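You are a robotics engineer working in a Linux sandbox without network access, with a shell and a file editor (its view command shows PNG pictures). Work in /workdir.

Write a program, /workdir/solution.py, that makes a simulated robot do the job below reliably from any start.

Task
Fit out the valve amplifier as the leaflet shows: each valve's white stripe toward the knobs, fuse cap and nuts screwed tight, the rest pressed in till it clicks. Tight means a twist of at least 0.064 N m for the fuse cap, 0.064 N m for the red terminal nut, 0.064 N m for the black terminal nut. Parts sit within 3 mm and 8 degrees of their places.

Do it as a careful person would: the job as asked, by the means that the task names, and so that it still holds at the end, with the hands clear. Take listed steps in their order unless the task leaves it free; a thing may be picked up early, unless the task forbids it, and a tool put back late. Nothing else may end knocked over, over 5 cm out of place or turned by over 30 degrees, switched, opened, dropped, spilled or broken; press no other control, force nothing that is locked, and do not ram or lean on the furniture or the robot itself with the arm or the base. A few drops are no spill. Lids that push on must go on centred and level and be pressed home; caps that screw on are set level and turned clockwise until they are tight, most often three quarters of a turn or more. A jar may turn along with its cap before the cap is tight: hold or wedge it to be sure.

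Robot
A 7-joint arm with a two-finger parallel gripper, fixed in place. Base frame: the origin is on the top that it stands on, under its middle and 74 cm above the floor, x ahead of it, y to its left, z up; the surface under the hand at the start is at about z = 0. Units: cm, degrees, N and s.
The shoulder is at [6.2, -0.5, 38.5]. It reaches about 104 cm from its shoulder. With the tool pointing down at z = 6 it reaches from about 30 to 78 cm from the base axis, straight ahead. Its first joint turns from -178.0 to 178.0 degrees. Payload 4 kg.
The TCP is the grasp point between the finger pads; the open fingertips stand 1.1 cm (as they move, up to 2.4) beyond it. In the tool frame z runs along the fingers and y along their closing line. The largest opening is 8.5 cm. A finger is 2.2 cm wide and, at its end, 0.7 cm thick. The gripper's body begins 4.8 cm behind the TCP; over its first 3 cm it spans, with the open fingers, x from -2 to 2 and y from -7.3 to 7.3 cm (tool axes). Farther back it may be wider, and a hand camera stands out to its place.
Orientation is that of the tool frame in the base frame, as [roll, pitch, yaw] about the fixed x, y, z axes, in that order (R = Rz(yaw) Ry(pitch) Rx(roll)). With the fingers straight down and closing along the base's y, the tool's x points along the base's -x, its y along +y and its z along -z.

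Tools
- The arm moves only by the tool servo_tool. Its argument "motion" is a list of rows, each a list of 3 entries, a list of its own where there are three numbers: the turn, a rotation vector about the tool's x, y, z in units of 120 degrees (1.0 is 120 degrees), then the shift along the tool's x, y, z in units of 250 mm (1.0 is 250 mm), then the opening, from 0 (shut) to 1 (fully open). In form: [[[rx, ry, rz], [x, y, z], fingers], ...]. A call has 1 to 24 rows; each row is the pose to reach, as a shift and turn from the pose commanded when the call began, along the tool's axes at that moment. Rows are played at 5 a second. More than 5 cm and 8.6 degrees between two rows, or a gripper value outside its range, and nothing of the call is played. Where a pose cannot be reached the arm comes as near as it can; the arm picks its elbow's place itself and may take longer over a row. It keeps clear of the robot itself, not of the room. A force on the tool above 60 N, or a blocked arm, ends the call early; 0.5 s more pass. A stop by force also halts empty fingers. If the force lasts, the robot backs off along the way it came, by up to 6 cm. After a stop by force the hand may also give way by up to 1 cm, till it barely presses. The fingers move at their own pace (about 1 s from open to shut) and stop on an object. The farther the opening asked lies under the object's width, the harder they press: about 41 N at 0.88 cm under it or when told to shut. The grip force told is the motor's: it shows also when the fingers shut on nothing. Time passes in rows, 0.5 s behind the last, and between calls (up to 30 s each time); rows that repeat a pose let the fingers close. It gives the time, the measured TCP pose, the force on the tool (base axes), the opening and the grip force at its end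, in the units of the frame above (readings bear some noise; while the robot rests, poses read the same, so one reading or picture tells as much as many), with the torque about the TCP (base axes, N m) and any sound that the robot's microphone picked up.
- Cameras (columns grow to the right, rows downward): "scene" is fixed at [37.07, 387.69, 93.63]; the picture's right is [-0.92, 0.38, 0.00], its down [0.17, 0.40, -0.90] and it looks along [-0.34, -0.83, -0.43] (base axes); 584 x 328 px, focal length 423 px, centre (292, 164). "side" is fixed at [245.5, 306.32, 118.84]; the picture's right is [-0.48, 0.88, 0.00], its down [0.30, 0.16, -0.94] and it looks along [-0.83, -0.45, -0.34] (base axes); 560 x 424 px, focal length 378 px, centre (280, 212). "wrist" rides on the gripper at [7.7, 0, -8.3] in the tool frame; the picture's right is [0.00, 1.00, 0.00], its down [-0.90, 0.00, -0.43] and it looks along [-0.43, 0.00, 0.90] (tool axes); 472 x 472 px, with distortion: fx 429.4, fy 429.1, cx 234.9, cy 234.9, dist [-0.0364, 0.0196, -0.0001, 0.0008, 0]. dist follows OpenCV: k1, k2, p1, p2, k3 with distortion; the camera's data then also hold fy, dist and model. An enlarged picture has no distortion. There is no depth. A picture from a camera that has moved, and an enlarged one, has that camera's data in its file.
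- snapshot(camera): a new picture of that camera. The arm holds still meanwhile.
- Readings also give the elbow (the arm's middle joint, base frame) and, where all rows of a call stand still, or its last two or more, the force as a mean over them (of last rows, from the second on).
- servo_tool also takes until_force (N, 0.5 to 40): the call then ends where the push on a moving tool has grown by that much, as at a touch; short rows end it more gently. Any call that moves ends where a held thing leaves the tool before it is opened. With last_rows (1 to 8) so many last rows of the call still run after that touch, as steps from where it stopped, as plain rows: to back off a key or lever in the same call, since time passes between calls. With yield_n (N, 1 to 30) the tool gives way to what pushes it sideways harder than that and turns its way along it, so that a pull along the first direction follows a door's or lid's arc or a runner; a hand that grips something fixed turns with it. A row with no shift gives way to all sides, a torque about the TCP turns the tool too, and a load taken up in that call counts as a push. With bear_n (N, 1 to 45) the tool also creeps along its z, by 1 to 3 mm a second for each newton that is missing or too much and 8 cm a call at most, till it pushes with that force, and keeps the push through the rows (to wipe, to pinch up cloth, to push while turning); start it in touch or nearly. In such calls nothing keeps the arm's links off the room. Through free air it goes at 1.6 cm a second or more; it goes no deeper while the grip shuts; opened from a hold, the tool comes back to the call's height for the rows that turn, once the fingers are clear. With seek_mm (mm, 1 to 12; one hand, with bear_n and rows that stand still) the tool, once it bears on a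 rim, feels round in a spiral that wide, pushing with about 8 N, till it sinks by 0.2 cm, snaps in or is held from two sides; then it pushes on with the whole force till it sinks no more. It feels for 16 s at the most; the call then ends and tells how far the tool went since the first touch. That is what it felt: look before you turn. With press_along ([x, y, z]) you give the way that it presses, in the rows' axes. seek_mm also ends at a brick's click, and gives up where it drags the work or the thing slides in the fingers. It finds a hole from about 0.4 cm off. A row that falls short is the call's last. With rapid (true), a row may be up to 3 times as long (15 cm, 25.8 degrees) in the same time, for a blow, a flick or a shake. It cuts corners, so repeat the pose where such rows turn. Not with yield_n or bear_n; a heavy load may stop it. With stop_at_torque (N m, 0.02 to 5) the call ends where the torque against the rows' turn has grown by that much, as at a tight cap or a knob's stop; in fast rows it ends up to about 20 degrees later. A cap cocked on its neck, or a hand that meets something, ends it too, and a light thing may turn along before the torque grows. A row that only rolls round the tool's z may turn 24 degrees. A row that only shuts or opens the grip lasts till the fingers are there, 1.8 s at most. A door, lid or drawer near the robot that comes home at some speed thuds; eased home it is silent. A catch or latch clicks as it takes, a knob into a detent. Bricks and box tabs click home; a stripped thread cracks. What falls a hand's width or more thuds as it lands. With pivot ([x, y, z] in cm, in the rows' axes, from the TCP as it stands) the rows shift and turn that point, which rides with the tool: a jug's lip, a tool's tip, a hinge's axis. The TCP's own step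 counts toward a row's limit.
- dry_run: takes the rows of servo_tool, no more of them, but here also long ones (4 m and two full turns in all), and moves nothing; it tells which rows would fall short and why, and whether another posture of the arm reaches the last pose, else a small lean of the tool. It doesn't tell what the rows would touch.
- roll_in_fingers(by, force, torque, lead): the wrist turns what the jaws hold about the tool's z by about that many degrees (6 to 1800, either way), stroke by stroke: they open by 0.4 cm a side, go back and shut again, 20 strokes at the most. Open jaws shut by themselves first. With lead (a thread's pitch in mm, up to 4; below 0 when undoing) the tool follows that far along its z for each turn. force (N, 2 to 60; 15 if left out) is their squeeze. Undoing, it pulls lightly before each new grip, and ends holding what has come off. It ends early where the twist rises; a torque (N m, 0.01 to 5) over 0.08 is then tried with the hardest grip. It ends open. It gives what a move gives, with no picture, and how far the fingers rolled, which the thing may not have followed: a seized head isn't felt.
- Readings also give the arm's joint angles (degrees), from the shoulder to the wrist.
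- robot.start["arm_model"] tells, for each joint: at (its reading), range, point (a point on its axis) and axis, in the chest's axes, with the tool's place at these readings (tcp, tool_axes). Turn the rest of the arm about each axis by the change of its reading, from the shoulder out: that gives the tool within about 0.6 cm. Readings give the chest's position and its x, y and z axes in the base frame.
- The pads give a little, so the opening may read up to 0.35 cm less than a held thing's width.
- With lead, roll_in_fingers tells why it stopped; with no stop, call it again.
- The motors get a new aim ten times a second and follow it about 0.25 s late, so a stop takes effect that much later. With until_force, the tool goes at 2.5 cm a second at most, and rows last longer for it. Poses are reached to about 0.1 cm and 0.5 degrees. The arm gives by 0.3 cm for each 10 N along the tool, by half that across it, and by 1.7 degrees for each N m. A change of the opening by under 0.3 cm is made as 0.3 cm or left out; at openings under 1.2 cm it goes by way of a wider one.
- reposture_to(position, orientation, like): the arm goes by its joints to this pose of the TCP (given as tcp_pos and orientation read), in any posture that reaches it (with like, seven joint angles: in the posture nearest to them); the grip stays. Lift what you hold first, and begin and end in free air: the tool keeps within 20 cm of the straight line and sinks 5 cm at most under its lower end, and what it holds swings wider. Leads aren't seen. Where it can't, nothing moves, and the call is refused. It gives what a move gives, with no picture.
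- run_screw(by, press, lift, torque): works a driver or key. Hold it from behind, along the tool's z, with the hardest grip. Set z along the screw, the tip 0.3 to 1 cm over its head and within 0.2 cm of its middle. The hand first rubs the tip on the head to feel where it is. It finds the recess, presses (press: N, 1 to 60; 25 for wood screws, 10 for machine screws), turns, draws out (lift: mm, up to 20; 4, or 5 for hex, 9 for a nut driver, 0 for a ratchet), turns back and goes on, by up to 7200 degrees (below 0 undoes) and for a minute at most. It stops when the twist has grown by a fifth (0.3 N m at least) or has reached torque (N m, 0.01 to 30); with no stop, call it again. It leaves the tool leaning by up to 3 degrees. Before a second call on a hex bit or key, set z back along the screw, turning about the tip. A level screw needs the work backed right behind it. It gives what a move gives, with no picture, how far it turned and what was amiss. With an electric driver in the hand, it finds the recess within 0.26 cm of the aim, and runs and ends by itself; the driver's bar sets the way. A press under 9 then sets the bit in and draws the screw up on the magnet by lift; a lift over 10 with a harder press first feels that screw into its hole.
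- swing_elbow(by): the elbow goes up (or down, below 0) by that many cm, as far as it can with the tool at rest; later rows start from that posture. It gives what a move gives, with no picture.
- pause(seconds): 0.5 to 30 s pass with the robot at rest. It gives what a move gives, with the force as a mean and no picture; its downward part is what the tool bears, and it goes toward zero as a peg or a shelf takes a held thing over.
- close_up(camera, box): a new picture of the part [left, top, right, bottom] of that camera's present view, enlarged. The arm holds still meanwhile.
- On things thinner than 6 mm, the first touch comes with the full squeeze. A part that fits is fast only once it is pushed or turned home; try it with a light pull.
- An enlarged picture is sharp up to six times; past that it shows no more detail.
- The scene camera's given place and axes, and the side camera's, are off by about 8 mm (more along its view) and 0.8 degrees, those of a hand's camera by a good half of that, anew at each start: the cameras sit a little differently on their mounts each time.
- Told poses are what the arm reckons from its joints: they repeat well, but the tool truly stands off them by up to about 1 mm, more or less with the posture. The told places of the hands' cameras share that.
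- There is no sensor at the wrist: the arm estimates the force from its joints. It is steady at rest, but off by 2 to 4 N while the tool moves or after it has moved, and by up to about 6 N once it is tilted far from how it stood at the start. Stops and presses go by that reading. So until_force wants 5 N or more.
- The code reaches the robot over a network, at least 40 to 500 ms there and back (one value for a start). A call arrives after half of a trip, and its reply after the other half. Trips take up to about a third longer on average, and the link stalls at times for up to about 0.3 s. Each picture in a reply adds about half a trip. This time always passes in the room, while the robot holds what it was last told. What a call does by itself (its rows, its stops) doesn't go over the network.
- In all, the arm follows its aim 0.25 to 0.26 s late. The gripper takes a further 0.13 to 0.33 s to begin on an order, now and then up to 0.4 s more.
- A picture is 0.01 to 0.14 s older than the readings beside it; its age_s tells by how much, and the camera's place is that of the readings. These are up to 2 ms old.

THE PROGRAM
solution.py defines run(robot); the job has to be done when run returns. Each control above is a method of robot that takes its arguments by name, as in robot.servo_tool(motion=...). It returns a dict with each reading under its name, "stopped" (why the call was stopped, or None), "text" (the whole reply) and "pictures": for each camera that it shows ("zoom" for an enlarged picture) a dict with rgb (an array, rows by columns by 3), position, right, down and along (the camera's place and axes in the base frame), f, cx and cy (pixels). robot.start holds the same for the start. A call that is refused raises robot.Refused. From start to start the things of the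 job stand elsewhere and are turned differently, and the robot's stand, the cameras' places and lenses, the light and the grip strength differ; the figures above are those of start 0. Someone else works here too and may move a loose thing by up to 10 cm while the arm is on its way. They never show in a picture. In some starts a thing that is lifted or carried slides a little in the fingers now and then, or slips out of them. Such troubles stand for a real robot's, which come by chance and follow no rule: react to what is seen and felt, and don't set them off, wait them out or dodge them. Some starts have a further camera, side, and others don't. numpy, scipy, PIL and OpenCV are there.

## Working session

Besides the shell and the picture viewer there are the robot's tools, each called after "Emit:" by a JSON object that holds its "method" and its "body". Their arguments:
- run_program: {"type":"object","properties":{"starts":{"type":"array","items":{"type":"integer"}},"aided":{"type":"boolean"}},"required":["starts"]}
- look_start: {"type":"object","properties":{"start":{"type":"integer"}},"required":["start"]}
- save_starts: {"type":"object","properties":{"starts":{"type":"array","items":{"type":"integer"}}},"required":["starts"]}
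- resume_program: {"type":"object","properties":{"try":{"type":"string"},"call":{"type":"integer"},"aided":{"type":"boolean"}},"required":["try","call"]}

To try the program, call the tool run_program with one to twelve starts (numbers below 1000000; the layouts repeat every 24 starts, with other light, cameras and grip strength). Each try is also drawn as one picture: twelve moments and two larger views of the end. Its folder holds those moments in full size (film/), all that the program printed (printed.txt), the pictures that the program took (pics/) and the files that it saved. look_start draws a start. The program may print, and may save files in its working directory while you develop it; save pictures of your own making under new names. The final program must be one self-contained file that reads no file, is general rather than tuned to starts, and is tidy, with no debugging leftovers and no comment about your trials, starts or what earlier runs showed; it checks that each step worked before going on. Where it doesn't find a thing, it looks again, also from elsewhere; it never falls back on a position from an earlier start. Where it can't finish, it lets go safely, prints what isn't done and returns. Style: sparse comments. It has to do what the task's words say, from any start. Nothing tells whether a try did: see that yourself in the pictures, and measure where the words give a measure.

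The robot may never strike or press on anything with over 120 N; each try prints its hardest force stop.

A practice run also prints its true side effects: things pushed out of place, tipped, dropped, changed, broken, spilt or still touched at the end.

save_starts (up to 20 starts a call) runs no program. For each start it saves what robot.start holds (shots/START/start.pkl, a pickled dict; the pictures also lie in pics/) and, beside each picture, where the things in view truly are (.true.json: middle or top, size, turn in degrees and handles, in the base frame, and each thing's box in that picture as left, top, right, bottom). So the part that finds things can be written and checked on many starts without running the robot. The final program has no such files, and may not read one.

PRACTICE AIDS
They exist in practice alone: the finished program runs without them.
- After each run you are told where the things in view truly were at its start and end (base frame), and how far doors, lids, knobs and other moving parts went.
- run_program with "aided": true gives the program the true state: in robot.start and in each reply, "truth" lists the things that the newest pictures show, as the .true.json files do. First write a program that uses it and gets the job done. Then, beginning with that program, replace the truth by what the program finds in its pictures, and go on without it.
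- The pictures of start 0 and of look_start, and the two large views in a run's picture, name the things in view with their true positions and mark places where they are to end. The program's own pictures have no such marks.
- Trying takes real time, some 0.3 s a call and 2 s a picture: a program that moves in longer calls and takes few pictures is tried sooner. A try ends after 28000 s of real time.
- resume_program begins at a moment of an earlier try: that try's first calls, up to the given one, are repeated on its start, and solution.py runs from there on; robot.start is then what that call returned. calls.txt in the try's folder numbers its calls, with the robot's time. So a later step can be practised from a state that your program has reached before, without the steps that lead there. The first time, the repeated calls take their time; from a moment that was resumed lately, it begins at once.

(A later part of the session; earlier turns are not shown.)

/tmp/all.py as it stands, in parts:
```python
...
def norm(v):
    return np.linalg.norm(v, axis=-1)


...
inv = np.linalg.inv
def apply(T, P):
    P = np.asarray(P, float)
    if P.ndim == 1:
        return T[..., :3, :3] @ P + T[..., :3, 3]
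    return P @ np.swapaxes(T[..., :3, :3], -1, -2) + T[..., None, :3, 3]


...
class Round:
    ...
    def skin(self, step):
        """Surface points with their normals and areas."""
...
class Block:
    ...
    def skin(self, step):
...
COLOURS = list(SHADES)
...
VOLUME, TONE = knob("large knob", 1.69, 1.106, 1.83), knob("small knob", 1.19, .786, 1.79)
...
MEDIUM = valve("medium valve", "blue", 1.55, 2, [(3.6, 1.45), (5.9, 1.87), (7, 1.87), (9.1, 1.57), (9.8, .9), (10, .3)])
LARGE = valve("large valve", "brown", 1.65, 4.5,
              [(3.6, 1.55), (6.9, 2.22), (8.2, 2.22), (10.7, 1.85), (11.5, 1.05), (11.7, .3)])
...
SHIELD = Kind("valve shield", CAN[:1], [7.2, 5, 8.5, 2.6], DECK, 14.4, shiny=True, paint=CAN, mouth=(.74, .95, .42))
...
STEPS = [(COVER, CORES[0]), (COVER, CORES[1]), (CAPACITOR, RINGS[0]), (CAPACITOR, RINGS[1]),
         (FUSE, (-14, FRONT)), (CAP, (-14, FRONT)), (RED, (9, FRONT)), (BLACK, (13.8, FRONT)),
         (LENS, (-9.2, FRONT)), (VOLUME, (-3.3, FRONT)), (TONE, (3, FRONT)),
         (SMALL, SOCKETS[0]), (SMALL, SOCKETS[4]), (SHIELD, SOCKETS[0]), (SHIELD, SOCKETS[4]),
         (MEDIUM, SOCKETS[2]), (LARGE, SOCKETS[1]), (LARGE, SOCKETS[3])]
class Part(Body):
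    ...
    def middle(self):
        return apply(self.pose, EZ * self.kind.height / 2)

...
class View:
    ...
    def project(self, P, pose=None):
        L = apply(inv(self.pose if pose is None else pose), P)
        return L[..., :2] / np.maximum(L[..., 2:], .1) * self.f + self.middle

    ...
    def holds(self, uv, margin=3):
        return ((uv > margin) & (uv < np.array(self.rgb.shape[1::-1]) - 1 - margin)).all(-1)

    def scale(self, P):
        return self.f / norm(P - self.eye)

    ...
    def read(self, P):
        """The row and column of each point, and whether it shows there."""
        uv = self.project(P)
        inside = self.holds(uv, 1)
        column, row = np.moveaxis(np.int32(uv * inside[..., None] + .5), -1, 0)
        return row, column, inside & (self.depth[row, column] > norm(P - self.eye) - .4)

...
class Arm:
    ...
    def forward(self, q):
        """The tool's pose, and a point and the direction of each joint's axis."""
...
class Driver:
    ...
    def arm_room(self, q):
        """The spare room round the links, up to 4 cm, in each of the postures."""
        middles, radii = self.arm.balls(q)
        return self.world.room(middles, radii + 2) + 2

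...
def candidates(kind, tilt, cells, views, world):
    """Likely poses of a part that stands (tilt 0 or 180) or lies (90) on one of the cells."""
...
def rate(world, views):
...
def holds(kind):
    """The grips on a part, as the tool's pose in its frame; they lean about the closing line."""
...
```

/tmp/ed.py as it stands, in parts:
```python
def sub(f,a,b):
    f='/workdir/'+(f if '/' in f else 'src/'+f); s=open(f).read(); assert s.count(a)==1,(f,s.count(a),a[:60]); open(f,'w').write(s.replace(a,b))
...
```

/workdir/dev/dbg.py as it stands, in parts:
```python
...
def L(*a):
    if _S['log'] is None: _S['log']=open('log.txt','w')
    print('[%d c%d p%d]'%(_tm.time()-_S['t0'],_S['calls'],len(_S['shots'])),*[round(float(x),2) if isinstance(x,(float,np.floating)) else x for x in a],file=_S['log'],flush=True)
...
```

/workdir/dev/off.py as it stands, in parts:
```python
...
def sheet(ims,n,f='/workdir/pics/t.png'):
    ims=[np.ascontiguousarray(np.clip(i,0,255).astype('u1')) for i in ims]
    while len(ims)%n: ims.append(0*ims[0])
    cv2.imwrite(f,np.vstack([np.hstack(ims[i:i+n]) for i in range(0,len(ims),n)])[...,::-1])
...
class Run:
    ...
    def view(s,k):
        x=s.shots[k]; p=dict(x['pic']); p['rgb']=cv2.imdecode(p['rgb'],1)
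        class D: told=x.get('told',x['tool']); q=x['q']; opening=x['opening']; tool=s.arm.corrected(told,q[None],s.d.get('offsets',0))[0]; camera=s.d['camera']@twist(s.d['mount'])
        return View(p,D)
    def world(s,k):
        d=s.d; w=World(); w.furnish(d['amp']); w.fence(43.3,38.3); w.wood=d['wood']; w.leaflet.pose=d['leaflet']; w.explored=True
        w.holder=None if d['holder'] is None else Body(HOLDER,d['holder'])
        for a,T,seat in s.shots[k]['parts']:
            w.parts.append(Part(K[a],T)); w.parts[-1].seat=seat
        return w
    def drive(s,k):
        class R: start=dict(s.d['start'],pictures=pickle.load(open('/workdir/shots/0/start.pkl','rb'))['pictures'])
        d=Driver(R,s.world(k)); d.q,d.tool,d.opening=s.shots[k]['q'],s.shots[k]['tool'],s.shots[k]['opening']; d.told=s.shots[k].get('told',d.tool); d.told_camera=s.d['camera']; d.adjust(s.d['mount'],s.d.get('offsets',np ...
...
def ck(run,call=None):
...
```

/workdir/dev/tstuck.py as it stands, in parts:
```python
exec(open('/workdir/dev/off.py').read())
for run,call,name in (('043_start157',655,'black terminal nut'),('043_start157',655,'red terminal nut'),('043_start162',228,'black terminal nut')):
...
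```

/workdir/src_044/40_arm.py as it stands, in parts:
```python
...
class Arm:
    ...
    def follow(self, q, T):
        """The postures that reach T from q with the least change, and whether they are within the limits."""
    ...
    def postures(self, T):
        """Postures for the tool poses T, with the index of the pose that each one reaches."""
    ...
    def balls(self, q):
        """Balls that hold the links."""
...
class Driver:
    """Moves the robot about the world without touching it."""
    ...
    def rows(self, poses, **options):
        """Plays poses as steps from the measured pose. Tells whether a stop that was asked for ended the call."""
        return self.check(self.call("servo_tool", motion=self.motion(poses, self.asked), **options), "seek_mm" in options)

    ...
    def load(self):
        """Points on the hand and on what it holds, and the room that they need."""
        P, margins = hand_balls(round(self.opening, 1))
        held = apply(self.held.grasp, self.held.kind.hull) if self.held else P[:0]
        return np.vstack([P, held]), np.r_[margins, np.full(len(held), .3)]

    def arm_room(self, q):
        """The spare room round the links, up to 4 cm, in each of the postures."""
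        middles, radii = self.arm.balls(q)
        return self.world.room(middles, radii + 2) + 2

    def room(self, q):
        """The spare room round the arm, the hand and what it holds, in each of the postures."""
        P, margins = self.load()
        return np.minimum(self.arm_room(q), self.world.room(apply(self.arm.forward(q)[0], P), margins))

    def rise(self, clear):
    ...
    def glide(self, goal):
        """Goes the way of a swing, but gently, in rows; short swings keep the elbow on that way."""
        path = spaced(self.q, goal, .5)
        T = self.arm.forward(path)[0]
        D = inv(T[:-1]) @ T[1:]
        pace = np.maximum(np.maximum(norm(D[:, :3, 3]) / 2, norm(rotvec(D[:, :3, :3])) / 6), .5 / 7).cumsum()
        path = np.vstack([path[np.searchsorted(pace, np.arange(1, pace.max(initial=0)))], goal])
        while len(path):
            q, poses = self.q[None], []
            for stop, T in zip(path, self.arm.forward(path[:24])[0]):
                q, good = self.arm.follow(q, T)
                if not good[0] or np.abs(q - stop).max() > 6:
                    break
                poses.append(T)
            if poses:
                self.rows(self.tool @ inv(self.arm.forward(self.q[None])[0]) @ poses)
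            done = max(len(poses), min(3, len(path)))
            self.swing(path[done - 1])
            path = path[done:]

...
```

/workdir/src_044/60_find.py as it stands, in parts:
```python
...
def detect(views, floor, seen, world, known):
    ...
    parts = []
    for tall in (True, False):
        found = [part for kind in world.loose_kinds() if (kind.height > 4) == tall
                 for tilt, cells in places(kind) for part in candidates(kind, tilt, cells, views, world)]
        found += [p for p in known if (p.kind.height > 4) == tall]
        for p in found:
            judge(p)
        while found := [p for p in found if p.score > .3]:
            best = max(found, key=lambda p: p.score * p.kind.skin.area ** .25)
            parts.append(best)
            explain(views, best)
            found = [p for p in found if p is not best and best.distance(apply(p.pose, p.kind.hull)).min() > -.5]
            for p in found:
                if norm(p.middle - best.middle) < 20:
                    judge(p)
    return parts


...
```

Emit:
{"method": "run_program", "body": {"starts": [168,169,170,171,172,173,174,175,176,177], "aided": true}}

```text
start 168: the program ran to its end; ended at 3658 s after 2074 calls; force stops 0; side effects: none; picture: runs/044_start168/film.png
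truly, at the start (base frame, cm): transformer cover middle [25.6, -44.2, 2.9], turned -113.0 degrees; transformer cover middle [15.4, -35.3, 2.9], turned -49.0 degrees; small valve middle [73.5, 5.9, 1.4], turned -126.0 degrees; valve shield middle [19.7, 8.4, 2.1], turned 17.0 degrees; valve shield middle [35.9, 18.4, 2.1], turned 38.0 degrees; medium valve middle [49.9, -6.9, 1.8], turned -84.0 degrees; large valve middle [65.5, 12.7, 5.9], turned 139.0 degrees; large valve middle [51.8, 19.7, 2.0], turned -84.0 degrees; leaflet middle [47.6, -27.8, 13.3], turned -135.0 degrees; amplifier chassis middle [28.3, -8.5, 5.3], turned -135.0 degrees
truly, at the end (base frame, cm): transformer cover middle [23.8, -21.7, 8.5], turned -135.0 degrees; transformer cover middle [41.5, -4.0, 8.5], turned 45.0 degrees; capacitor middle [35.5, -10.0, 8.7], turned 0.0 degrees; capacitor middle [29.8, -15.7, 8.7], turned -44.0 degrees; fuse cap middle [33.4, 6.2, 8.3], turned 15.0 degrees; red terminal nut middle [17.1, -10.0, 7.1], turned -153.0 degrees; black terminal nut middle [13.7, -13.4, 7.1], turned 170.0 degrees; lamp lens middle [30.0, 2.8, 6.7], turned 32.0 degrees; large knob middle [25.8, -1.3, 6.7], turned 164.0 degrees; small knob middle [21.4, -5.8, 6.7], turned 100.0 degrees; small valve middle [37.3, 1.1, 10.1], turned -135.0 degrees; small valve middle [18.7, -17.5, 10.1], turned -135.0 degrees; valve shield middle [18.7, -17.5, 10.5], turned -55.0 degrees; valve shield middle [37.3, 1.1, 10.5], turned 74.0 degrees; medium valve middle [28.0, -8.2, 10.9], turned -135.0 degrees; large valve middle [32.7, -3.5, 11.8], turned -136.0 degrees

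start 169: the program ran to its end; ended at 3955 s after 1870 calls; force stops 0; side effects: none; picture: runs/044_start169/film.png
truly, at the start (base frame, cm): fuse middle [34.4, 42.2, 1.6], turned -90.0 degrees; transformer cover middle [53.0, -15.5, 2.9], turned -14.0 degrees; transformer cover middle [43.2, -19.8, 2.9], turned -57.0 degrees; capacitor middle [45.4, -0.3, 1.8], turned -89.0 degrees; lamp lens middle [24.5, 39.5, 0.8], turned -165.0 degrees; small valve middle [16.4, 62.4, 1.4], turned -170.0 degrees; small valve middle [35.9, 60.5, 1.4], turned 78.0 degrees; valve shield middle [55.3, 50.8, 2.1], turned -116.0 degrees; valve shield middle [1.6, 29.9, 2.1], turned 121.0 degrees; medium valve middle [26.9, 57.0, 2.0], turned -87.0 degrees; large valve middle [21.1, 48.4, 2.0], turned -132.0 degrees; large valve middle [29.5, 48.1, 2.0], turned -1.0 degrees; valve holder middle [38.0, 49.0, 0.8], turned -90.0 degrees; amplifier chassis middle [31.0, 19.0, 5.3], turned -90.0 degrees; thumb wheel middle [38.0, 63.5, 0.4], turned -90.0 degrees; leaflet middle [58.4, 19.0, 13.3], turned -90.0 degrees
truly, at the end (base frame, cm): transformer cover middle [37.2, 31.5, 8.5], turned 90.0 degrees; transformer cover middle [37.2, 6.5, 8.5], turned -90.0 degrees; capacitor middle [37.2, 23.0, 8.7], turned 97.0 degrees; capacitor middle [37.2, 15.0, 8.7], turned -109.0 degrees; fuse cap middle [24.2, 33.0, 8.3], turned -115.0 degrees; red terminal nut middle [24.2, 10.0, 7.1], turned -124.0 degrees; black terminal nut middle [24.2, 5.2, 7.1], turned 77.0 degrees; lamp lens middle [24.2, 28.2, 6.7], turned 175.0 degrees; large knob middle [24.2, 22.3, 6.7], turned 83.0 degrees; small knob middle [24.2, 16.0, 6.7], turned -74.0 degrees; small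 valve middle [30.6, 32.2, 10.1], turned -90.0 degrees; small valve middle [30.6, 5.8, 10.1], turned -90.0 degrees; valve shield middle [30.6, 32.2, 10.5], turned -30.0 degrees; valve shield middle [30.6, 5.8, 10.5], turned 58.0 degrees; medium valve middle [30.6, 19.0, 10.9], turned -90.0 degrees; large valve middle [30.6, 12.4, 11.8], turned -90.0 degrees

start 170: the program ran to its end; ended at 2714 s after 1485 calls; force stops 0; side effects: none; picture: runs/044_start170/film.png
truly, at the start (base frame, cm): transformer cover middle [17.6, -34.1, 2.9], turned -133.0 degrees; capacitor middle [18.0, -49.4, 1.8], turned 141.0 degrees; lamp lens middle [43.4, 20.8, 0.8], turned 35.0 degrees; small valve middle [32.2, 31.2, 1.4], turned -112.0 degrees; valve shield middle [72.0, -9.1, 2.1], turned -82.0 degrees; valve shield middle [31.2, 16.2, 2.1], turned -145.0 degrees; medium valve middle [50.3, 15.9, 1.8], turned 106.0 degrees; large valve middle [70.8, 6.8, 2.1], turned -162.0 degrees; large valve middle [55.7, -3.1, 6.3], turned -135.0 degrees; orange knob middle [59.0, 23.6, 0.8], turned -135.0 degrees; black knob middle [61.2, 33.6, 0.8], turned -135.0 degrees
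truly, at the end (base frame, cm): transformer cover middle [45.0, -7.6, 8.5], turned 45.0 degrees; transformer cover middle [27.4, -25.2, 8.5], turned -135.0 degrees; capacitor middle [39.0, -13.6, 8.7], turned -29.0 degrees; capacitor middle [33.4, -19.2, 8.7], turned 46.0 degrees; fuse cap middle [36.9, 2.7, 8.3], turned 15.0 degrees; red terminal nut middle [20.6, -13.6, 7.1], turned -72.0 degrees; black terminal nut middle [17.2, -17.0, 7.1], turned -145.0 degrees; lamp lens middle [33.5, -0.7, 6.7], turned -41.0 degrees; large knob middle [29.3, -4.9, 6.7], turned -109.0 degrees; small knob middle [24.9, -9.3, 6.7], turned 90.0 degrees; small valve middle [40.9, -2.4, 10.1], turned -134.0 degrees; small valve middle [22.2, -21.1, 10.1], turned -135.0 degrees; valve shield middle [22.2, -21.1, 10.5], turned -16.0 degrees; valve shield middle [40.9, -2.4, 10.5], turned -14.0 degrees; medium valve middle [31.5, -11.7, 10.9], turned -136.0 degrees; large valve middle [36.2, -7.1, 11.8], turned -135.0 degrees

start 171: the program ran to its end; ended at 3559 s after 2028 calls; force stops 0; side effects: none; picture: runs/044_start171/film.png
truly, at the start (base frame, cm): transformer cover middle [18.4, -33.7, 2.9], turned 142.0 degrees; transformer cover middle [23.5, -56.9, 2.9], turned -143.0 degrees; capacitor middle [-2.0, -25.6, 1.8], turned -76.0 degrees; capacitor middle [10.3, -26.0, 1.8], turned -144.0 degrees; lamp lens middle [39.0, -18.0, 0.8], turned 161.0 degrees; small valve middle [59.2, -1.9, 1.4], turned 178.0 degrees; small valve middle [44.1, -13.2, 1.4], turned -31.0 degrees; valve shield middle [21.6, 14.5, 2.1], turned 44.0 degrees; valve shield middle [42.1, 20.9, 2.1], turned -162.0 degrees; medium valve middle [53.1, 19.6, 1.8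], turned -75.0 degrees; large valve middle [70.5, -5.8, 2.0], turned -163.0 degrees; large valve middle [36.4, 29.8, 2.0], turned 98.0 degrees; leaflet middle [47.6, -27.8, 13.3], turned -135.0 degrees; amplifier chassis middle [28.3, -8.5, 5.3], turned -135.0 degrees
truly, at the end (base frame, cm): transformer cover middle [41.5, -4.0, 8.5], turned -135.0 degrees; transformer cover middle [23.8, -21.7, 8.5], turned 45.0 degrees; capacitor middle [35.5, -10.0, 8.7], turned 52.0 degrees; capacitor middle [29.8, -15.7, 8.7], turned 67.0 degrees; fuse cap middle [33.4, 6.2, 8.3], turned 46.0 degrees; red terminal nut middle [17.1, -10.0, 7.1], turned -1.0 degrees; black terminal nut middle [13.7, -13.4, 7.1], turned 132.0 degrees; lamp lens middle [30.0, 2.8, 6.7], turned -94.0 degrees; large knob middle [25.8, -1.3, 6.7], turned -61.0 degrees; small knob middle [21.4, -5.8, 6.7], turned 22.0 degrees; small valve middle [37.3, 1.1, 10.1], turned -135.0 degrees; small valve middle [18.7, -17.5, 10.1], turned -135.0 degrees; valve shield middle [18.7, -17.5, 10.5], turned 13.0 degrees; valve shield middle [37.3, 1.1, 10.5], turned -14.0 degrees; medium valve middle [28.0, -8.2, 10.9], turned -135.0 degrees; large valve middle [23.3, -12.9, 11.8], turned -134.0 degrees

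start 172: the program ran to its end; ended at 3346 s after 1803 calls; force stops 0; side effects: none; picture: runs/044_start172/film.png
truly, at the start (base frame, cm): transformer cover middle [52.7, -12.8, 2.9], turned -3.0 degrees; transformer cover middle [41.5, -10.2, 2.9], turned -31.0 degrees; capacitor middle [44.5, -21.3, 1.8], turned 166.0 degrees; capacitor middle [56.0, -23.7, 1.8], turned 86.0 degrees; black terminal nut middle [44.4, 0.6, 0.9], turned -60.0 degrees; valve shield middle [24.8, 38.4, 2.1], turned -180.0 degrees; valve shield middle [16.2, 14.5, 2.1], turned -86.0 degrees; medium valve middle [8.6, 38.4, 1.8], turned 2.0 degrees; large valve middle [29.3, 50.0, 2.0], turned -177.0 degrees; large valve middle [52.3, 59.2, 2.0], turned -119.0 degrees; leaflet middle [58.4, 14.0, 13.3], turned -90.0 degrees
truly, at the end (base frame, cm): transformer cover middle [37.2, 1.5, 8.5], turned -90.0 degrees; transformer cover middle [37.2, 26.5, 8.5], turned -90.0 degrees; capacitor middle [37.2, 18.0, 8.7], turned -179.0 degrees; capacitor middle [37.2, 10.0, 8.7], turned 14.0 degrees; fuse cap middle [24.2, 28.0, 8.3], turned -119.0 degrees; red terminal nut middle [24.2, 5.0, 7.1], turned -164.0 degrees; black terminal nut middle [24.2, 0.2, 7.1], turned -34.0 degrees; lamp lens middle [24.2, 23.2, 6.7], turned -9.0 degrees; large knob middle [24.2, 17.3, 6.7], turned 93.0 degrees; small knob middle [24.2, 11.0, 6.7], turned -154.0 degrees; small valve middle [30.6, 27.2, 10.1], turned -90.0 degrees; small valve middle [30.6, 0.8, 10.1], turned -90.0 degrees; valve shield middle [30.6, 27.2, 10.5], turned 135.0 degrees; valve shield middle [30.6, 0.8, 10.5], turned 165.0 degrees; medium valve middle [30.6, 14.0, 10.9], turned -90.0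 degrees; large valve middle [30.6, 20.6, 11.8], turned -90.0 degrees

start 173: the program ran to its end; ended at 3392 s after 1881 calls; force stops 0; side effects: none; picture: runs/044_start173/film.png
truly, at the start (base frame, cm): capacitor middle [44.9, -1.8, 1.8], turned 38.0 degrees; lamp lens middle [48.8, 38.1, 0.8], turned -103.0 degrees; small valve middle [57.2, 42.1, 1.4], turned -133.0 degrees; valve shield middle [11.4, 27.5, 2.1], turned -157.0 degrees; valve shield middle [25.3, 40.6, 2.1], turned 173.0 degrees; medium valve middle [4.6, 53.7, 1.8], turned 8.0 degrees; large valve middle [46.6, 44.6, 2.0], turned 5.0 degrees; large valve middle [41.6, 37.2, 6.3], turned -90.0 degrees; leaflet middle [58.4, 14.0, 13.3], turned -90.0 degrees; amplifier chassis middle [31.0, 14.0, 5.3], turned -90.0 degrees
truly, at the end (base frame, cm): transformer cover middle [37.2, 1.5, 8.5], turned -90.0 degrees; transformer cover middle [37.2, 26.5, 8.5], turned -90.0 degrees; capacitor middle [37.2, 10.0, 8.7], turned 12.0 degrees; capacitor middle [37.2, 18.0, 8.7], turned 74.0 degrees; fuse cap middle [24.2, 28.0, 8.3], turned -155.0 degrees; red terminal nut middle [24.2, 5.0, 7.1], turned -64.0 degrees; black terminal nut middle [24.2, 0.2, 7.1], turned 59.0 degrees; lamp lens middle [24.2, 23.2, 6.7], turned 168.0 degrees; large knob middle [24.2, 17.3, 6.7], turned 36.0 degrees; small knob middle [24.2, 11.0, 6.7], turned -36.0 degrees; small valve middle [30.6, 27.2, 10.1], turned -90.0 degrees; small valve middle [30.6, 0.8, 10.1], turned -90.0 degrees; valve shield middle [30.6, 0.8, 10.5], turned -75.0 degrees; valve shield middle [30.6, 27.2, 10.5], turned -75.0 degrees; medium valve middle [30.6, 14.0, 10.9], turned -90.0 degrees; large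 valve middle [30.6, 20.6, 11.8], turned -90.0 degrees

start 174: the program ran to its end; ended at 2969 s after 1605 calls; force stops 0; side effects: none; picture: runs/044_start174/film.png
truly, at the start (base frame, cm): fuse middle [50.6, 2.0, 1.6], turned -135.0 degrees; transformer cover middle [25.2, -48.2, 2.9], turned -126.0 degrees; lamp lens middle [66.1, -1.9, 0.8], turned -171.0 degrees; small valve middle [52.4, -9.5, 1.4], turned 117.0 degrees; small valve middle [70.5, -11.7, 1.4], turned -122.0 degrees; valve shield middle [47.6, 15.9, 2.1], turned -68.0 degrees; valve shield middle [41.3, 29.9, 2.1], turned 73.0 degrees; medium valve middle [75.9, 6.5, 1.8], turned 166.0 degrees; large valve middle [66.2, 13.0, 2.0], turned -141.0 degrees; large valve middle [32.9, 16.5, 2.0], turned 40.0 degrees; valve holder middle [58.0, 4.2, 0.8], turned -135.0 degrees; switch tip middle [63.2, 19.4, 0.9], turned -135.0 degrees; thumb wheel middle [68.3, 14.5, 0.4], turned -135.0 degrees; thumb wheel middle [72.5, 10.2, 0.4], turned -135.0 degrees; orange knob middle [59.0, 23.6, 0.8], turned -135.0 degrees; cap nut middle [67.3, 23.5, 0.8], turned -135.0 degrees
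truly, at the end (base frame, cm): transformer cover middle [45.1, -7.6, 8.5], turned -135.0 degrees; transformer cover middle [27.3, -25.2, 8.5], turned -135.0 degrees; capacitor middle [39.0, -13.6, 8.7], turned -114.0 degrees; capacitor middle [33.4, -19.2, 8.7], turned -91.0 degrees; fuse cap middle [37.0, 2.7, 8.3], turned -171.0 degrees; red terminal nut middle [20.6, -13.5, 7.1], turned 91.0 degrees; black terminal nut middle [17.2, -16.9, 7.1], turned 62.0 degrees; lamp lens middle [33.6, -0.7, 6.7], turned 38.0 degrees; large knob middle [29.4, -4.8, 6.7], turned 135.0 degrees; small knob middle [24.9, -9.3, 6.7], turned 129.0 degrees; small valve middle [40.9, -2.4, 10.1], turned -135.0 degrees; small valve middle [22.2, -21.0, 10.1], turned -135.0 degrees; valve shield middle [40.9, -2.4, 10.5], turned 100.0 degrees; valve shield middle [22.2, -21.0, 10.5], turned -15.0 degrees; medium valve middle [31.5, -11.7, 10.9], turned -136.0 degrees; large valve middle [36.2, -7.1, 11.8], turned -135.0 degrees

start 175: the program ran to its end; ended at 2929 s after 1613 calls; force stops 0; side effects: none; picture: runs/044_start175/film.png
truly, at the start (base frame, cm): transformer cover middle [12.4, -45.6, 2.9], turned -33.0 degrees; small knob middle [34.5, -29.1, 0.9], turned -74.0 degrees; valve shield middle [48.9, 22.9, 2.1], turned 52.0 degrees; valve shield middle [25.8, 13.7, 2.1], turned -163.0 degrees; medium valve middle [66.3, 12.9, 1.8], turned -150.0 degrees; large valve middle [64.3, -4.2, 2.0], turned 138.0 degrees; leaflet middle [51.2, -31.4, 13.3], turned -135.0 degrees; amplifier chassis middle [31.8, -12.0, 5.3], turned -135.0 degrees
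truly, at the end (base frame, cm): transformer cover middle [45.0, -7.6, 8.5], turned 45.0 degrees; transformer cover middle [27.3, -25.2, 8.5], turned -135.0 degrees; capacitor middle [33.4, -19.2, 8.7], turned -179.0 degrees; capacitor middle [39.0, -13.6, 8.7], turned -54.0 degrees; fuse cap middle [36.9, 2.7, 8.3], turned -144.0 degrees; red terminal nut middle [20.6, -13.6, 7.1], turned 156.0 degrees; black terminal nut middle [17.2, -17.0, 7.1], turned -69.0 degrees; lamp lens middle [33.5, -0.7, 6.7], turned -99.0 degrees; large knob middle [29.3, -4.9, 6.7], turned 47.0 degrees; small knob middle [24.9, -9.3, 6.7], turned -14.0 degrees; small valve middle [40.9, -2.4, 10.1], turned -134.0 degrees; small valve middle [22.2, -21.1, 10.1], turned -135.0 degrees; valve shield middle [40.9, -2.4, 10.5], turned -90.0 degrees; valve shield middle [22.2, -21.1, 10.5], turned -15.0 degrees; medium valve middle [31.5, -11.7, 10.9], turned -135.0 degrees; large valve middle [26.9, -16.4, 11.8], turned -135.0 degrees

start 176: the program ran to its end; ended at 4335 s after 1809 calls; force stops 0; side effects: none; picture: runs/044_start176/film.png
truly, at the start (base frame, cm): transformer cover middle [42.5, -10.5, 2.9], turned -90.0 degrees; transformer cover middle [40.0, -24.5, 2.9], turned 58.0 degrees; capacitor middle [54.3, -18.5, 1.8], turned 153.0 degrees; valve shield middle [24.0, 43.8, 2.1], turned -10.0 degrees; valve shield middle [12.6, 24.3, 2.1], turned -87.0 degrees; medium valve middle [11.0, 37.2, 1.8], turned -115.0 degrees; large valve middle [43.1, 61.6, 2.1], turned -80.0 degrees; large valve middle [44.7, 29.4, 2.0], turned -3.0 degrees; leaflet middle [58.4, 14.0, 13.3], turned -90.0 degrees; amplifier chassis middle [31.0, 14.0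, 5.3], turned -90.0 degrees
truly, at the end (base frame, cm): transformer cover middle [37.2, 26.5, 8.5], turned -90.0 degrees; transformer cover middle [37.2, 1.5, 8.5], turned 90.0 degrees; capacitor middle [37.2, 10.0, 8.7], turned 114.0 degrees; fuse cap middle [24.2, 28.0, 8.3], turned 36.0 degrees; red terminal nut middle [24.2, 5.0, 7.1], turned 46.0 degrees; black terminal nut middle [24.2, 0.2, 7.1], turned -117.0 degrees; valve shield middle [30.6, 27.2, 10.5], turned 135.0 degrees; valve shield middle [30.6, 0.8, 10.5], turned -165.0 degrees; medium valve middle [30.6, 14.0, 10.9], turned -89.0 degrees; large valve middle [43.1, 61.6, 2.1], turned -80.0 degrees; large valve middle [30.6, 20.6, 11.8], turned -90.0 degrees
Stopped: no large valve is in sight.
Not done: large valve

start 177: the program ran to its end; ended at 3353 s after 1778 calls; force stops 0; side effects: none; picture: runs/044_start177/film.png
truly, at the start (base frame, cm): fuse middle [50.6, 2.0, 1.6], turned -135.0 degrees; transformer cover middle [10.6, -45.2, 2.9], turned -134.0 degrees; lamp lens middle [46.9, 19.0, 0.8], turned -167.0 degrees; small valve middle [47.7, 7.9, 1.4], turned 124.0 degrees; small valve middle [61.7, 17.9, 1.4], turned 62.0 degrees; valve shield middle [72.5, -4.5, 2.1], turned 149.0 degrees; valve shield middle [39.4, 12.8, 2.1], turned -64.0 degrees; medium valve middle [70.4, 9.0, 1.8], turned 14.0 degrees; large valve middle [31.1, 24.6, 2.0], turned 49.0 degrees; valve holder middle [58.0, 4.2, 0.8], turned -135.0 degrees; amplifier chassis middle [31.8, -12.0, 5.3], turned -135.0 degrees; leaflet middle [51.2, -31.4, 13.3], turned -135.0 degrees; thumb wheel middle [68.1, 14.6, 0.4], turned -136.0 degrees; switch tip middle [63.3, 19.5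, 0.9], turned -134.0 degrees; thumb wheel middle [72.5, 10.2, 0.4], turned -135.0 degrees; tailpiece middle [74.4, 16.4, 0.6], turned -135.0 degrees
truly, at the end (base frame, cm): transformer cover middle [45.0, -7.6, 8.5], turned -135.0 degrees; transformer cover middle [27.4, -25.3, 8.5], turned 45.0 degrees; capacitor middle [33.4, -19.2, 8.7], turned -87.0 degrees; capacitor middle [39.0, -13.6, 8.7], turned 176.0 degrees; fuse cap middle [36.9, 2.7, 8.3], turned 7.0 degrees; red terminal nut middle [20.6, -13.6, 7.1], turned -34.0 degrees; black terminal nut middle [17.2, -17.0, 7.1], turned -63.0 degrees; lamp lens middle [33.5, -0.7, 6.7], turned -92.0 degrees; large knob middle [29.3, -4.9, 6.7], turned -105.0 degrees; small knob middle [24.9, -9.3, 6.7], turned -1.0 degrees; small valve middle [40.9, -2.4, 10.1], turned -135.0 degrees; small valve middle [22.2, -21.1, 10.1], turned -135.0 degrees; valve shield middle [22.2, -21.1, 10.5], turned -80.0 degrees; valve shield middle [40.9, -2.4, 10.5], turned 96.0 degrees; medium valve middle [31.5, -11.7, 10.9], turned -135.0 degrees; large valve middle [36.2, -7.1, 11.8], turned -135.0 degrees
```

```bash
cd /workdir; for s in 168 169 170 171 172 173 174 175 176 177; do echo "== $s $(grep -c 'FITTED.*True' runs/044_start$s/log.txt) $(grep FITTED runs/044_start$s/log.txt | tail -1 | cut -d']' -f2- | cut -c1-90)"; grep -E "TROUBLE|Error|Late|NONE|SURVEY| HP " runs/044_start$s/log.txt | cut -d' ' -f2- | cut -c1-90 | tr '\n' ';' | sed 's/TROUBLE //g; s/ p[0-9]*\]//g' | cut -c1-900; echo; done
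```

```text
== 168 18  FITTED large valve True dz 0.0 err [0.06 0.04 0.05] tilt 0.0 0 yaw -135.0 -135.0
c106 the transformer cover has moved;c114 EXAMINE transformer cover [ 25.58 -44.17   2.93] NONE;c478 the fuse cap isn't tight;c539 the fuse cap isn't tight;c1244 SURVEY;

== 169 18  FITTED large valve True dz 0.0 err [-0.02  0.06  0.02] tilt 0.0 0 yaw -90.0 -90.0

== 170 18  FITTED large valve True dz 0.0 err [-0.01  0.06  0.06] tilt 0.0 0 yaw -134.9 -135.0

== 171 18  FITTED large valve True dz 0.0 err [ 0.06  0.07 -0.02] tilt 0.0 0 yaw -135.0 -134.0
c509 the red terminal nut has moved;c517 EXAMINE red terminal nut [ 19.48 -42.87   0.86] NONE;c1178 SURVEY;

== 172 18  FITTED large valve True dz 0.0 err [-0.01  0.04  0.05] tilt 0.0 0 yaw -90.0 -91.0

== 173 18  FITTED large valve True dz 0.0 err [-0.01  0.03  0.03] tilt 0.0 0 yaw -90.0 -90.0
c297 the capacitor has moved;c306 EXAMINE capacitor [39.83 -9.86  1.73] NONE;c477 SURVEY;c584 the fuse cap isn't tight;c762 the red terminal nut isn't tight;

== 174 18  FITTED large valve True dz 0.0 err [-0.01 -0.02  0.01] tilt 0.0 0 yaw -135.0 -135.0
c156 the capacitor has moved;c255 EXAMINE capacitor [  3.38 -35.89   1.75] NONE;c887 SURVEY;

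== 175 18  FITTED large valve True dz 0.0 err [-0.02  0.01  0.02] tilt 0.0 0 yaw -135.0 -135.0

== 176 17  FITTED large valve True dz 0.0 err [-0.01  0.08  0.03] tilt 0.0 0 yaw -89.9 -90.0
c95 SURVEY;c326   HP hardest press of base, trunk or arm so far: 69 N;c326 stopped in row 10: the arm was blocked (upper arm on something outside);;c331   HP hardest press of base, trunk or arm so far: 84 N;c1739 SURVEY;c1778 SURVEY;

== 177 18  FITTED large valve True dz 0.0 err [-0.04  0.01  0.03] tilt 0.0 0 yaw -135.1 -135.0
c445 the fuse cap isn't tight;c1085 the small valve has moved;c1091 EXAMINE small valve [48.89 27.45  4.23] NONE;
```

```bash
cd /workdir; export OMP_NUM_THREADS=1 OPENBLAS_NUM_THREADS=1; awk -F'[c ]' '$3>=285 && $3<=345' runs/044_start176/log.txt | grep -v "refit" | cut -c1-330; sed -n 318,334p runs/044_start176/calls.txt | tr '\n' ';'; echo; grep KNOWN runs/044_start176/log.txt | cut -c1-160; python3 - <<'P'
exec(open('/workdir/dev/off.py').read())
r=Run('044_start176')
P=np.array([43.1,61.6,2.1]); ims=[]; ev=[]
w=r.world(27)
for k in range(8,26):
    v=r.view(k); uv=v.project(P)
    if v.holds(uv,15) and apply(inv(v.pose),P)[2]>0:
        rate(w,[v]); h=int(9*v.scale(P))
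        x,y=np.int32(uv); im=cv2.copyMakeBorder(v.rgb,h,h,h,h,0)[y:y+2*h,x:x+2*h]; im=cv2.resize(im,(240,240)); cv2.putText(im,str(k),(4,16),0,.55,(0,255,0),2); ims.append(im)
        e=np.float32(v.evidence[...,[COLOURS.index(c) for c in ('brown','glass','silver')]])*127+128; e=cv2.copyMakeBorder(e,h,h,h,h,0)[y:y+2*h,x:x+2*h]; ev.append(cv2.resize(e,(240,240)))
        print(k,[(t['centre'],t['tilt'],t['yaw']) for t in r.shots[k]['truth'] if 'large valve' in t['name']])
n=min(5,len(ims)); sheet(ims[:n]+ev[:n],n)
P
```

```text
[569 c285 p70]    press capacitor 10.43 16.0 
[571 c286 p70]    press capacitor 10.43 21.2 
[573 c287 p70]    press capacitor 10.42 23.7 
[575 c288 p70]    press capacitor 10.42 28.8 
[577 c289 p70]    press capacitor 10.41 33.8 
[579 c290 p70]      servo_tool {} [37.19, 17.99, 10.29] F [-6.3, -3.7, 36.0] w 3.49 heard: snap
[579 c290 p70]    press capacitor 10.32 36.0 snap
[581 c291 p70]   athome capacitor True -0.09
[584 c294 p71] FITTED capacitor True dz 0.0 err [-0.    0.09  0.04] tilt 0.0 0 yaw -89.9 -113.0
[584 c294 p71] STEP capacitor (4, 6.2)
[595 c300 p73] EXAMINE capacitor [ 54.42 -18.57   1.76] score 1.06 err [-0.01  0.07 -0.06] tilt 90.0 90 yaw -117.3 153.0 False
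[598 c300 p73]  plan 2.2 goal [ 53.73 -19.45   1.76] 90 hold [1.42 0.   4.  ] lean 0/0 open 2.2 2.2
[618 c314 p75]  took w 3.49 3.5
[638 c326 p75]   HP hardest press of base, trunk or arm so far: 69 N
[638 c326 p75]      servo_tool {} [61.68, -14.54, 19.36] F [-0.1, -0.6, 1.8] w 3.49 the upper arm leant on something, up to 74 N stopped in row 10: the arm was blocked (upper arm on something outside); the commanded pose is now the measured one
[638 c326 p75] TROUBLE stopped in row 10: the arm was blocked (upper arm on something outside); the commanded pose is now the measured one
[639 c327 p75]      servo_tool {} [61.73, -14.31, 21.4] F [0.9, -6.0, -3.1] w 3.49 the upper arm leant on something, up to 50 N
[641 c328 p76]   inhand [0.   0.38 0.01] 0.43 0.42 837 err [-0.2  -0.89 -0.37] tilt 105.2 105 yaw -2.4 180.0
[641 c328 p76]  replan None
[642 c328 p76]  replan 0.43
[644 c329 p76]      servo_tool {} [61.76, -14.23, 21.44] F [1.0, -4.3, -2.6] w 3.49 the upper arm leant on something, up to 37 N
[645 c330 p76]      servo_tool {} [62.43, -14.51, 24.27] F [2.4, -0.6, 1.1] w 3.49 the upper arm leant on something, up to 53 N stopped in row 3: the arm was blocked (upper arm on something outside); the commanded pose is now the measured one
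[653 c331 p76]   HP hardest press of base, trunk or arm so far: 84 N
[653 c331 p76]      servo_tool {'until_force': 6} [63.36, -13.11, 5.14] F [3.4, 7.2, 4.7] w 3.49 the upper arm leant on something, up to 89 N stopped in row 22: the arm was blocked (upper arm on something outside); the commanded pose is now the measured one
[655 c332 p76]      servo_tool {} [62.91, -13.77, 4.82] F [1.2, -0.6, 1.5] w 4.33 the upper arm leant on something, up to 58 N
[656 c333 p76] STEP capacitor (4, 6.2)
[668 c341 p78] EXAMINE capacitor [ 64.52 -13.74   4.22] score 0.89 err [ 0.17  0.11 -0.06] tilt 86.8 90 yaw 129.9 35.0 False
[670 c341 p78]  plan 5.3 goal [17.63 57.61  1.76] 90 hold [-1.84  0.    4.32] lean 16/9 open 2.2 2.2
318 785.6 s servo_tool;319 787.0 s reposture_to;320 790.7 s servo_tool;321 792.2 s reposture_to;322 794.7 s servo_tool;323 796.2 s reposture_to;324 797.9 s servo_tool;325 799.6 s reposture_to;326 802.5 s servo_tool;327 804.5 s servo_tool;328 805.0 s close_up;329 808.0 s servo_tool;330 809.7 s servo_tool;331 819.1 s servo_tool;332 822.2 s servo_tool;333 823.6 s servo_tool;334 825.2 s servo_tool;
[269 c95 p44] KNOWN [-0.57 -0.   -0.29  0.17 -0.01 -0.16] [-0.   -0.07 -0.08  0.04  0.01 -0.02  0.01] [np.float64(43.6), np.float64(38.6)] [('fuse', [34.0, 37.0
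17 [([43.1, 61.6, 2.1], 86, -80.0), ([44.7, 29.4, 2.0], 86, -3.0)]
18 [([43.1, 61.6, 2.1], 86, -80.0), ([44.7, 29.4, 2.0], 86, -3.0)]
19 [([43.1, 61.6, 2.1], 86, -80.0), ([44.7, 29.4, 2.0], 86, -3.0)]
21 [([43.1, 61.6, 2.1], 86, -80.0), ([44.7, 29.4, 2.0], 86, -3.0)]
22 [([43.1, 61.6, 2.1], 86, -80.0), ([44.7, 29.4, 2.0], 86, -3.0)]
```

View /workdir/pics/t.png

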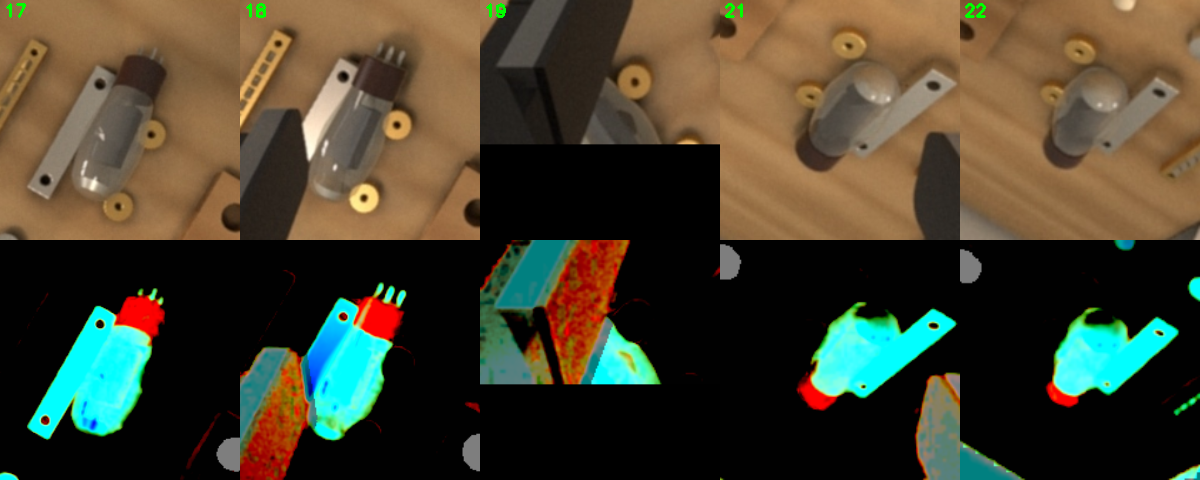

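```bash
cd /workdir; export OMP_NUM_THREADS=1 OPENBLAS_NUM_THREADS=1; grep KNOWN runs/044_start176/log.txt | cut -c130-1300; grep -E "EXAMINE valve shield|EXAMINE large valve" runs/044_start176/log.txt | cut -c1-120; python3 - <<'P'
exec(open('/workdir/dev/off.py').read())
r=Run('044_start176'); w=r.world(27); w.parts=[]; V=[r.view(k) for k in [0,1,2,*range(8,26)]]; rate(w,V)
P=np.array([43.1,61.6,2.1]); cells=np.where((norm(w.cells-P)<9)[...,None],w.cells,-1000)
for kind in (LARGE,SHIELD,MEDIUM,VOLUME):
    for tilt in (0,90):
        print(kind.name,tilt,round(kind.skin.area),[(p.middle.round(1),round(float(p.score),2),round(float(p.score*kind.skin.area**.25),2)) for p in candidates(kind,tilt,cells,V,w) if p.score>.2])
d=ck('044_start176',300); amp=d.world.amp.pose
for k in (74,75,76): 
    x=r.shots[k]; _,pts,_=d.arm.forward(x['q'][None]); print(k,x['q'].round(),x['tool'][:3,3].round(),'elbow',apply(inv(amp),pts[0,3]).round(1),pts[0,3].round(1),d.arm_room(x['q'][None]))
print(apply(inv(amp),d.arm.shoulder))
P
```

```text
64(38.6)] [('fuse', [34.0, 37.0, 2.0], 0, 1.0), ('transformer cover', [43.0, -10.0, 3.0], 0, 1.11), ('transformer cover', [40.0, -24.0, 3.0], 0, 1.09), ('valve shield', [24.0, 44.0, 2.0], 90, 1.14), ('valve shield', [13.0, 24.0, 2.0], 90, 1.08), ('capacitor', [33.0, -8.0, 2.0], 90, 1.08), ('capacitor', [54.0, -19.0, 2.0], 90, 1.05), ('large valve', [44.0, 30.0, 2.0], 86, 1.02), ('valve shield', [40.0, 63.0, 2.0], 90, 0.87), ('medium valve', [11.0, 37.0, 2.0], 88, 1.06), ('small valve', [48.0, 46.0, 1.0], 91, 1.02), ('small valve', [55.0, 43.0, 1.0], 91, 0.99), ('large knob', [19.0, -13.0, 1.0], 0, 1.13), ('fuse cap', [30.0, -18.0, 1.0], 0, 0.98), ('black terminal nut', [17.0, -7.0, 1.0], 0, 1.06), ('lamp lens', [24.0, 51.0, 1.0], 0, 1.12), ('red terminal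 nut', [21.0, -20.0, 1.0], 0, 1.03), ('small knob', [40.0, -17.0, 1.0], 0, 0.82)]
[2604 c1320 p173] EXAMINE valve shield [23.9  43.88  2.05] score 1.04 err [ 0.05  0.07 -0.04] tilt 90.0 90 yaw -99.6 -10
[2667 c1359 p180] EXAMINE valve shield [12.63 24.43  2.05] score 1.0 err [-0.04  0.05 -0.01] tilt 90.0 90 yaw 167.0 -87.
[2724 c1405 p185] EXAMINE valve shield [14.93 56.01  3.4 ] score 0.83 err [-0.04  0.09  0.04] tilt 90.0 90 yaw -120.0 -1
[2911 c1557 p205] EXAMINE large valve [44.44 29.5   2.13] score 0.9 err [-0.01  0.03  0.03] tilt 85.6 86 yaw -93.4 -3.0 
[2973 c1611 p210] EXAMINE large valve [11.57 50.03  2.11] score 0.87 err [-0.09  0.04  0.05] tilt 86.1 86 yaw -176.1 -90
[3026 c1664 p217] EXAMINE large valve [14.9  50.15  6.06] score 0.74 err [-0.13  0.06 -0.06] tilt 0.0 0 yaw -126.0 -126.
large valve 0 83 []
large valve 90 83 [(array([43.1, 62.3,  2.1]), 0.77, 2.32)]
valve shield 0 148 []
valve shield 90 148 [(array([40. , 62.9,  2.1]), 0.68, 2.37), (array([41.9, 62.5,  2.1]), 0.52, 1.83), (array([40.3, 63.2,  2.1]), 0.67, 2.34), (array([41.8, 62.5,  2.1]), 0.53, 1.83)]
medium valve 0 66 []
medium valve 90 66 []
large knob 0 37 []
large knob 90 37 [(array([46. , 62.2,  1.7]), 0.51, 1.27)]
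74 [-12.  59.  16.  90. -25.  34.  14.] [ 55. -19.   3.] elbow [21.9 10.2 60. ] [41.3 -7.8 60.1] [2.25]
75 [-49.  46. -50. 103.  63.  31.  89.] [ 62. -14.  21.] elbow [37.3 -6.1 67.9] [ 25.  -23.3  67.9] [-3.32]
76 [-24.  41. -19. 104.  52.  23. -98.] [ 61. -14.  17.] elbow [25.8 -0.2 70.3] [ 30.9 -11.7  70.3] [4.]
[ 14.06 -25.04  38.44]
```

```bash
cd /workdir; export OMP_NUM_THREADS=1 OPENBLAS_NUM_THREADS=1; python3 - <<'P'
exec(open('/workdir/dev/ed.py').read())
sub('60_find.py','''            best = max(found, key=lambda p: p.score * p.kind.skin.area ** .25)
''','''            short = Counter(kind for kind, _ in STEPS) - Counter(p.kind for p in world.parts + parts)
            best = max(found, key=lambda p: p.score * p.kind.skin.area ** .25 * (1 if short[p.kind] else .6))
''')
sub('40_arm.py','''                if not good[0] or np.abs(q - stop).max() > 6:
                    break''','''                room, planned = self.arm_room(np.vstack([q, stop]))
                if not good[0] or np.abs(q - stop).max() > 6 or room < min(planned - .5, 2.5):
                    break''')
sub('40_arm.py','''    def room(self, q):
        """The spare room round the arm, the hand and what it holds, in each of the postures."""
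        P, margins = self.load()
        return np.minimum(self.arm_room(q), self.world.room(apply(self.arm.forward(q)[0], P), margins))
''','''    def room(self, q):
        """The spare room round the hand and what it holds, or half of that round the links, in each of the postures."""
        P, margins = self.load()
        return np.minimum(self.arm_room(q) / 2, self.world.room(apply(self.arm.forward(q)[0], P), margins))
''')
P
grep -n "\.room(q\|\.room(ends\|self.room(" src/*.py | cut -c1-170
for x in "168 440 545" "173 540 590" "177 415 450"; do set -- $x; awk -F'[c ]' -v a=$2 -v b=$3 '$3>=a && $3<=b' runs/044_start$1/log.txt | grep -E "turned|free turn|TROUBLE|plan|felt" | cut -d']' -f2- | cut -c1-70 | tr -s ' ' | tr '\n' ';' | cut -c1-900; echo; echo; done
```

```text
src/40_arm.py:240:        tight, heights = self.room(ends) - .3, self.arm.forward(ends)[0][:, 2, 3]
src/40_arm.py:249:                (self.room(q[k::4]) > need[k::4]).all() for k in range(min(4, len(q))))
src/40_arm.py:348:        batches = (batch[self.room(q[batch]) > 1] for batch in np.array_split(order, len(order) // 24 + 1) if len(batch))
 free turn [20 72]; felt in [-0. 0.03 0.37] F [-1.5 -3.2 0.6] ; turned 92 10.64 False h 0.33; TROUBLE the fuse cap isn't tight; plan 0.9 goal [33.4 6.23 7.2 ] 0 hold [0.31 0. 3.05] lean 10/10; free turn [32 76]; turned 108 10.73 14 h 0.4; turned 216 10.66 False h 0.36; turned 324 10.64 False h 0.31; turned 432 10.58 78 h 0.27; turned 540 10.58 False h 0.22; turned 648 10.56 30 h 0.18; turned 756 10.38 False h 0.13; turned 864 10.43 16 h 0.09; TROUBLE the fuse cap isn't tight; plan 3.1 goal [33.4 6.23 7.2 ] 0 hold [-0. 0. 3.08] lean 0/;


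 turned 600 10.45 26 h 0.13; turned 720 10.24 False h 0.08; turned 840 10.26 48 h 0.03; turned 960 10.16 False h 0.0; turned 1080 10.21 22 h 0.0; turned 1200 10.23 3 h 0.0; turned 1320 10.22 1 h 0.0; TROUBLE the fuse cap isn't tight; plan 1.6 goal [24.17 28.03 7.18] 0 hold [-0.2 0. 3.08] lean 0/;


 free turn [36 88]; felt in [0.04 0.04 0.43] F [-0.8 -0.3 -0.6] ; turned 124 10.58 False h 0.38; turned 248 10.6 65 h 0.33; TROUBLE the fuse cap isn't tight; plan 1.7 goal [36.92 2.7 7.18] 0 hold [-0. 0. 3.08] lean 0/;
```

```bash
cd /workdir; export OMP_NUM_THREADS=1 OPENBLAS_NUM_THREADS=1; python3 - <<'P'
exec(open('/workdir/dev/ed.py').read())
sub('40_arm.py','''                room, planned = self.arm_room(np.vstack([q, stop]))
                if not good[0] or np.abs(q - stop).max() > 6 or room < min(planned - .5, 2.5):
                    break''','''                if not good[0] or np.abs(q - stop).max() > 6 or self.arm_room(q, 10)[0] < 1 + .4 * len(poses):
                    break''')
sub('40_arm.py','''    def arm_room(self, q):
        """The spare room round the links, up to 4 cm, in each of the postures."""
        middles, radii = self.arm.balls(q)
        return self.world.room(middles, radii + 2) + 2
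''','''    def arm_room(self, q, reach=4):
        """The spare room round the links, up to reach, in each of the postures."""
        middles, radii = self.arm.balls(q)
        return self.world.room(middles, radii + reach - 2) + reach - 2
''')
sub('40_arm.py','''"""Goes the way of a swing, but gently, in rows; short swings keep the elbow on that way."""''','''"""Goes the way of a swing, but gently, in rows. The elbow strays meanwhile, so short swings bring it back."""''')
P
cat >> dev/dbg.py <<'P'
_rows=Driver.rows
def _rows2(s,poses,**o):
    q=s.q[None]
    for T in s.arm.forward(q)[0]@inv(s.tool)@np.array(poses): q,_=s.arm.follow(q,T)
    r=_rows(s,poses,**o)
    if not r:
        e=norm(np.diff(s.arm.forward(np.vstack([q,s.q]))[1][:,3],axis=0))[0]; room=s.arm_room(s.q[None],10)[0]
        if e>1.5 or room<1: L('    stray',__import__('sys')._getframe(1).f_code.co_name,len(poses),e,'room',room)
    return r
Driver.rows=_rows2
P
python3 - <<'P'
exec(open('/workdir/dev/off.py').read())
r=Run('044_start176'); w=r.world(0)
for n in (176,169,171):
    r=Run('044_start%d'%n); d=r.drive(0); q=np.array([x['q'] for x in r.shots if x['held']]); print(np.percentile(d.arm_room(q,10),[0,10,25,50,75]))
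P
cat dev/troute.py | head -20; for s in 168 171 173 174; do grep -B7 -A2 SURVEY runs/044_start$s/log.txt | grep -E "STEP|EXAMINE|SURVEY" | cut -c1-120; done; python3 dev/tdet.py 044_start176 044_start168 044_start171 044_start173| sed 's/np.float64//g'
```

```text
[-3.67  3.39  4.72  4.86  5.13]
[2.06 2.9  4.74 4.86 5.11]
[0.65 4.73 4.76 5.   5.3 ]
exec(open('/workdir/dev/off.py').read())
R=Run('040_start131'); d=R.drive(67); c=ck('040_start131',301); w=d.world
w.clutter,w.bare,w.walls=c.world.clutter,c.world.bare,c.world.walls
a,g=R.shots[67]['held']; d.held=Part(K[a],d.tool@g); d.held.grasp=g; d.held.width=3.5; d.asked=2.3
print('q',d.q.round(),d.tool[:3,3],'lims',d.arm.low,d.arm.high,d.arm.lengths,'amp',w.amp.pose[:3,3],heading(w.amp.pose[:3,0]))
spots=open_spots(w,None)
for s in spots:
    way=replan(d,[Part(CAPACITOR,frame(s))])
    if way:
      for q in way.leaving.postures[:5]:
        t=time.time(); r=d.route(q); r2=r or d.route(q,1500); print(s,round(way.cost,1),q.round(),r and len(r),r2 and len(r2),round(time.time()-t,1))
[2012 c1206 p123] STEP small knob (3, -6.8)
[2073 c1244 p141] SURVEY
[1921 c1140 p106] STEP large knob (-3.3, -6.8)
[1980 c1178 p124] SURVEY
[692 c434 p80] STEP fuse cap (-14, -6.8)
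[704 c440 p82] EXAMINE fuse cap [ 39.94 -25.29   0.85] score 1.07 err [-0.05 -0.02 -0.02] tilt 0.0 0 yaw -0.0 64.0 False
[764 c477 p100] SURVEY
[1631 c849 p107] STEP large knob (-3.3, -6.8)
[1679 c887 p125] SURVEY
start176 [(0.71, 'small kno')] [] []
start168 [(0.66, 'black ter')] [('MISS', 'fuse cap', [3.0, -25.0, 1.0])] [('black terminal nut', [30.0, -6.0, 1.0], 0, 0.83)]
start171 [(0.62, 'red termi')] [] []
start173 [(0.44, 'large val')] [] []
```

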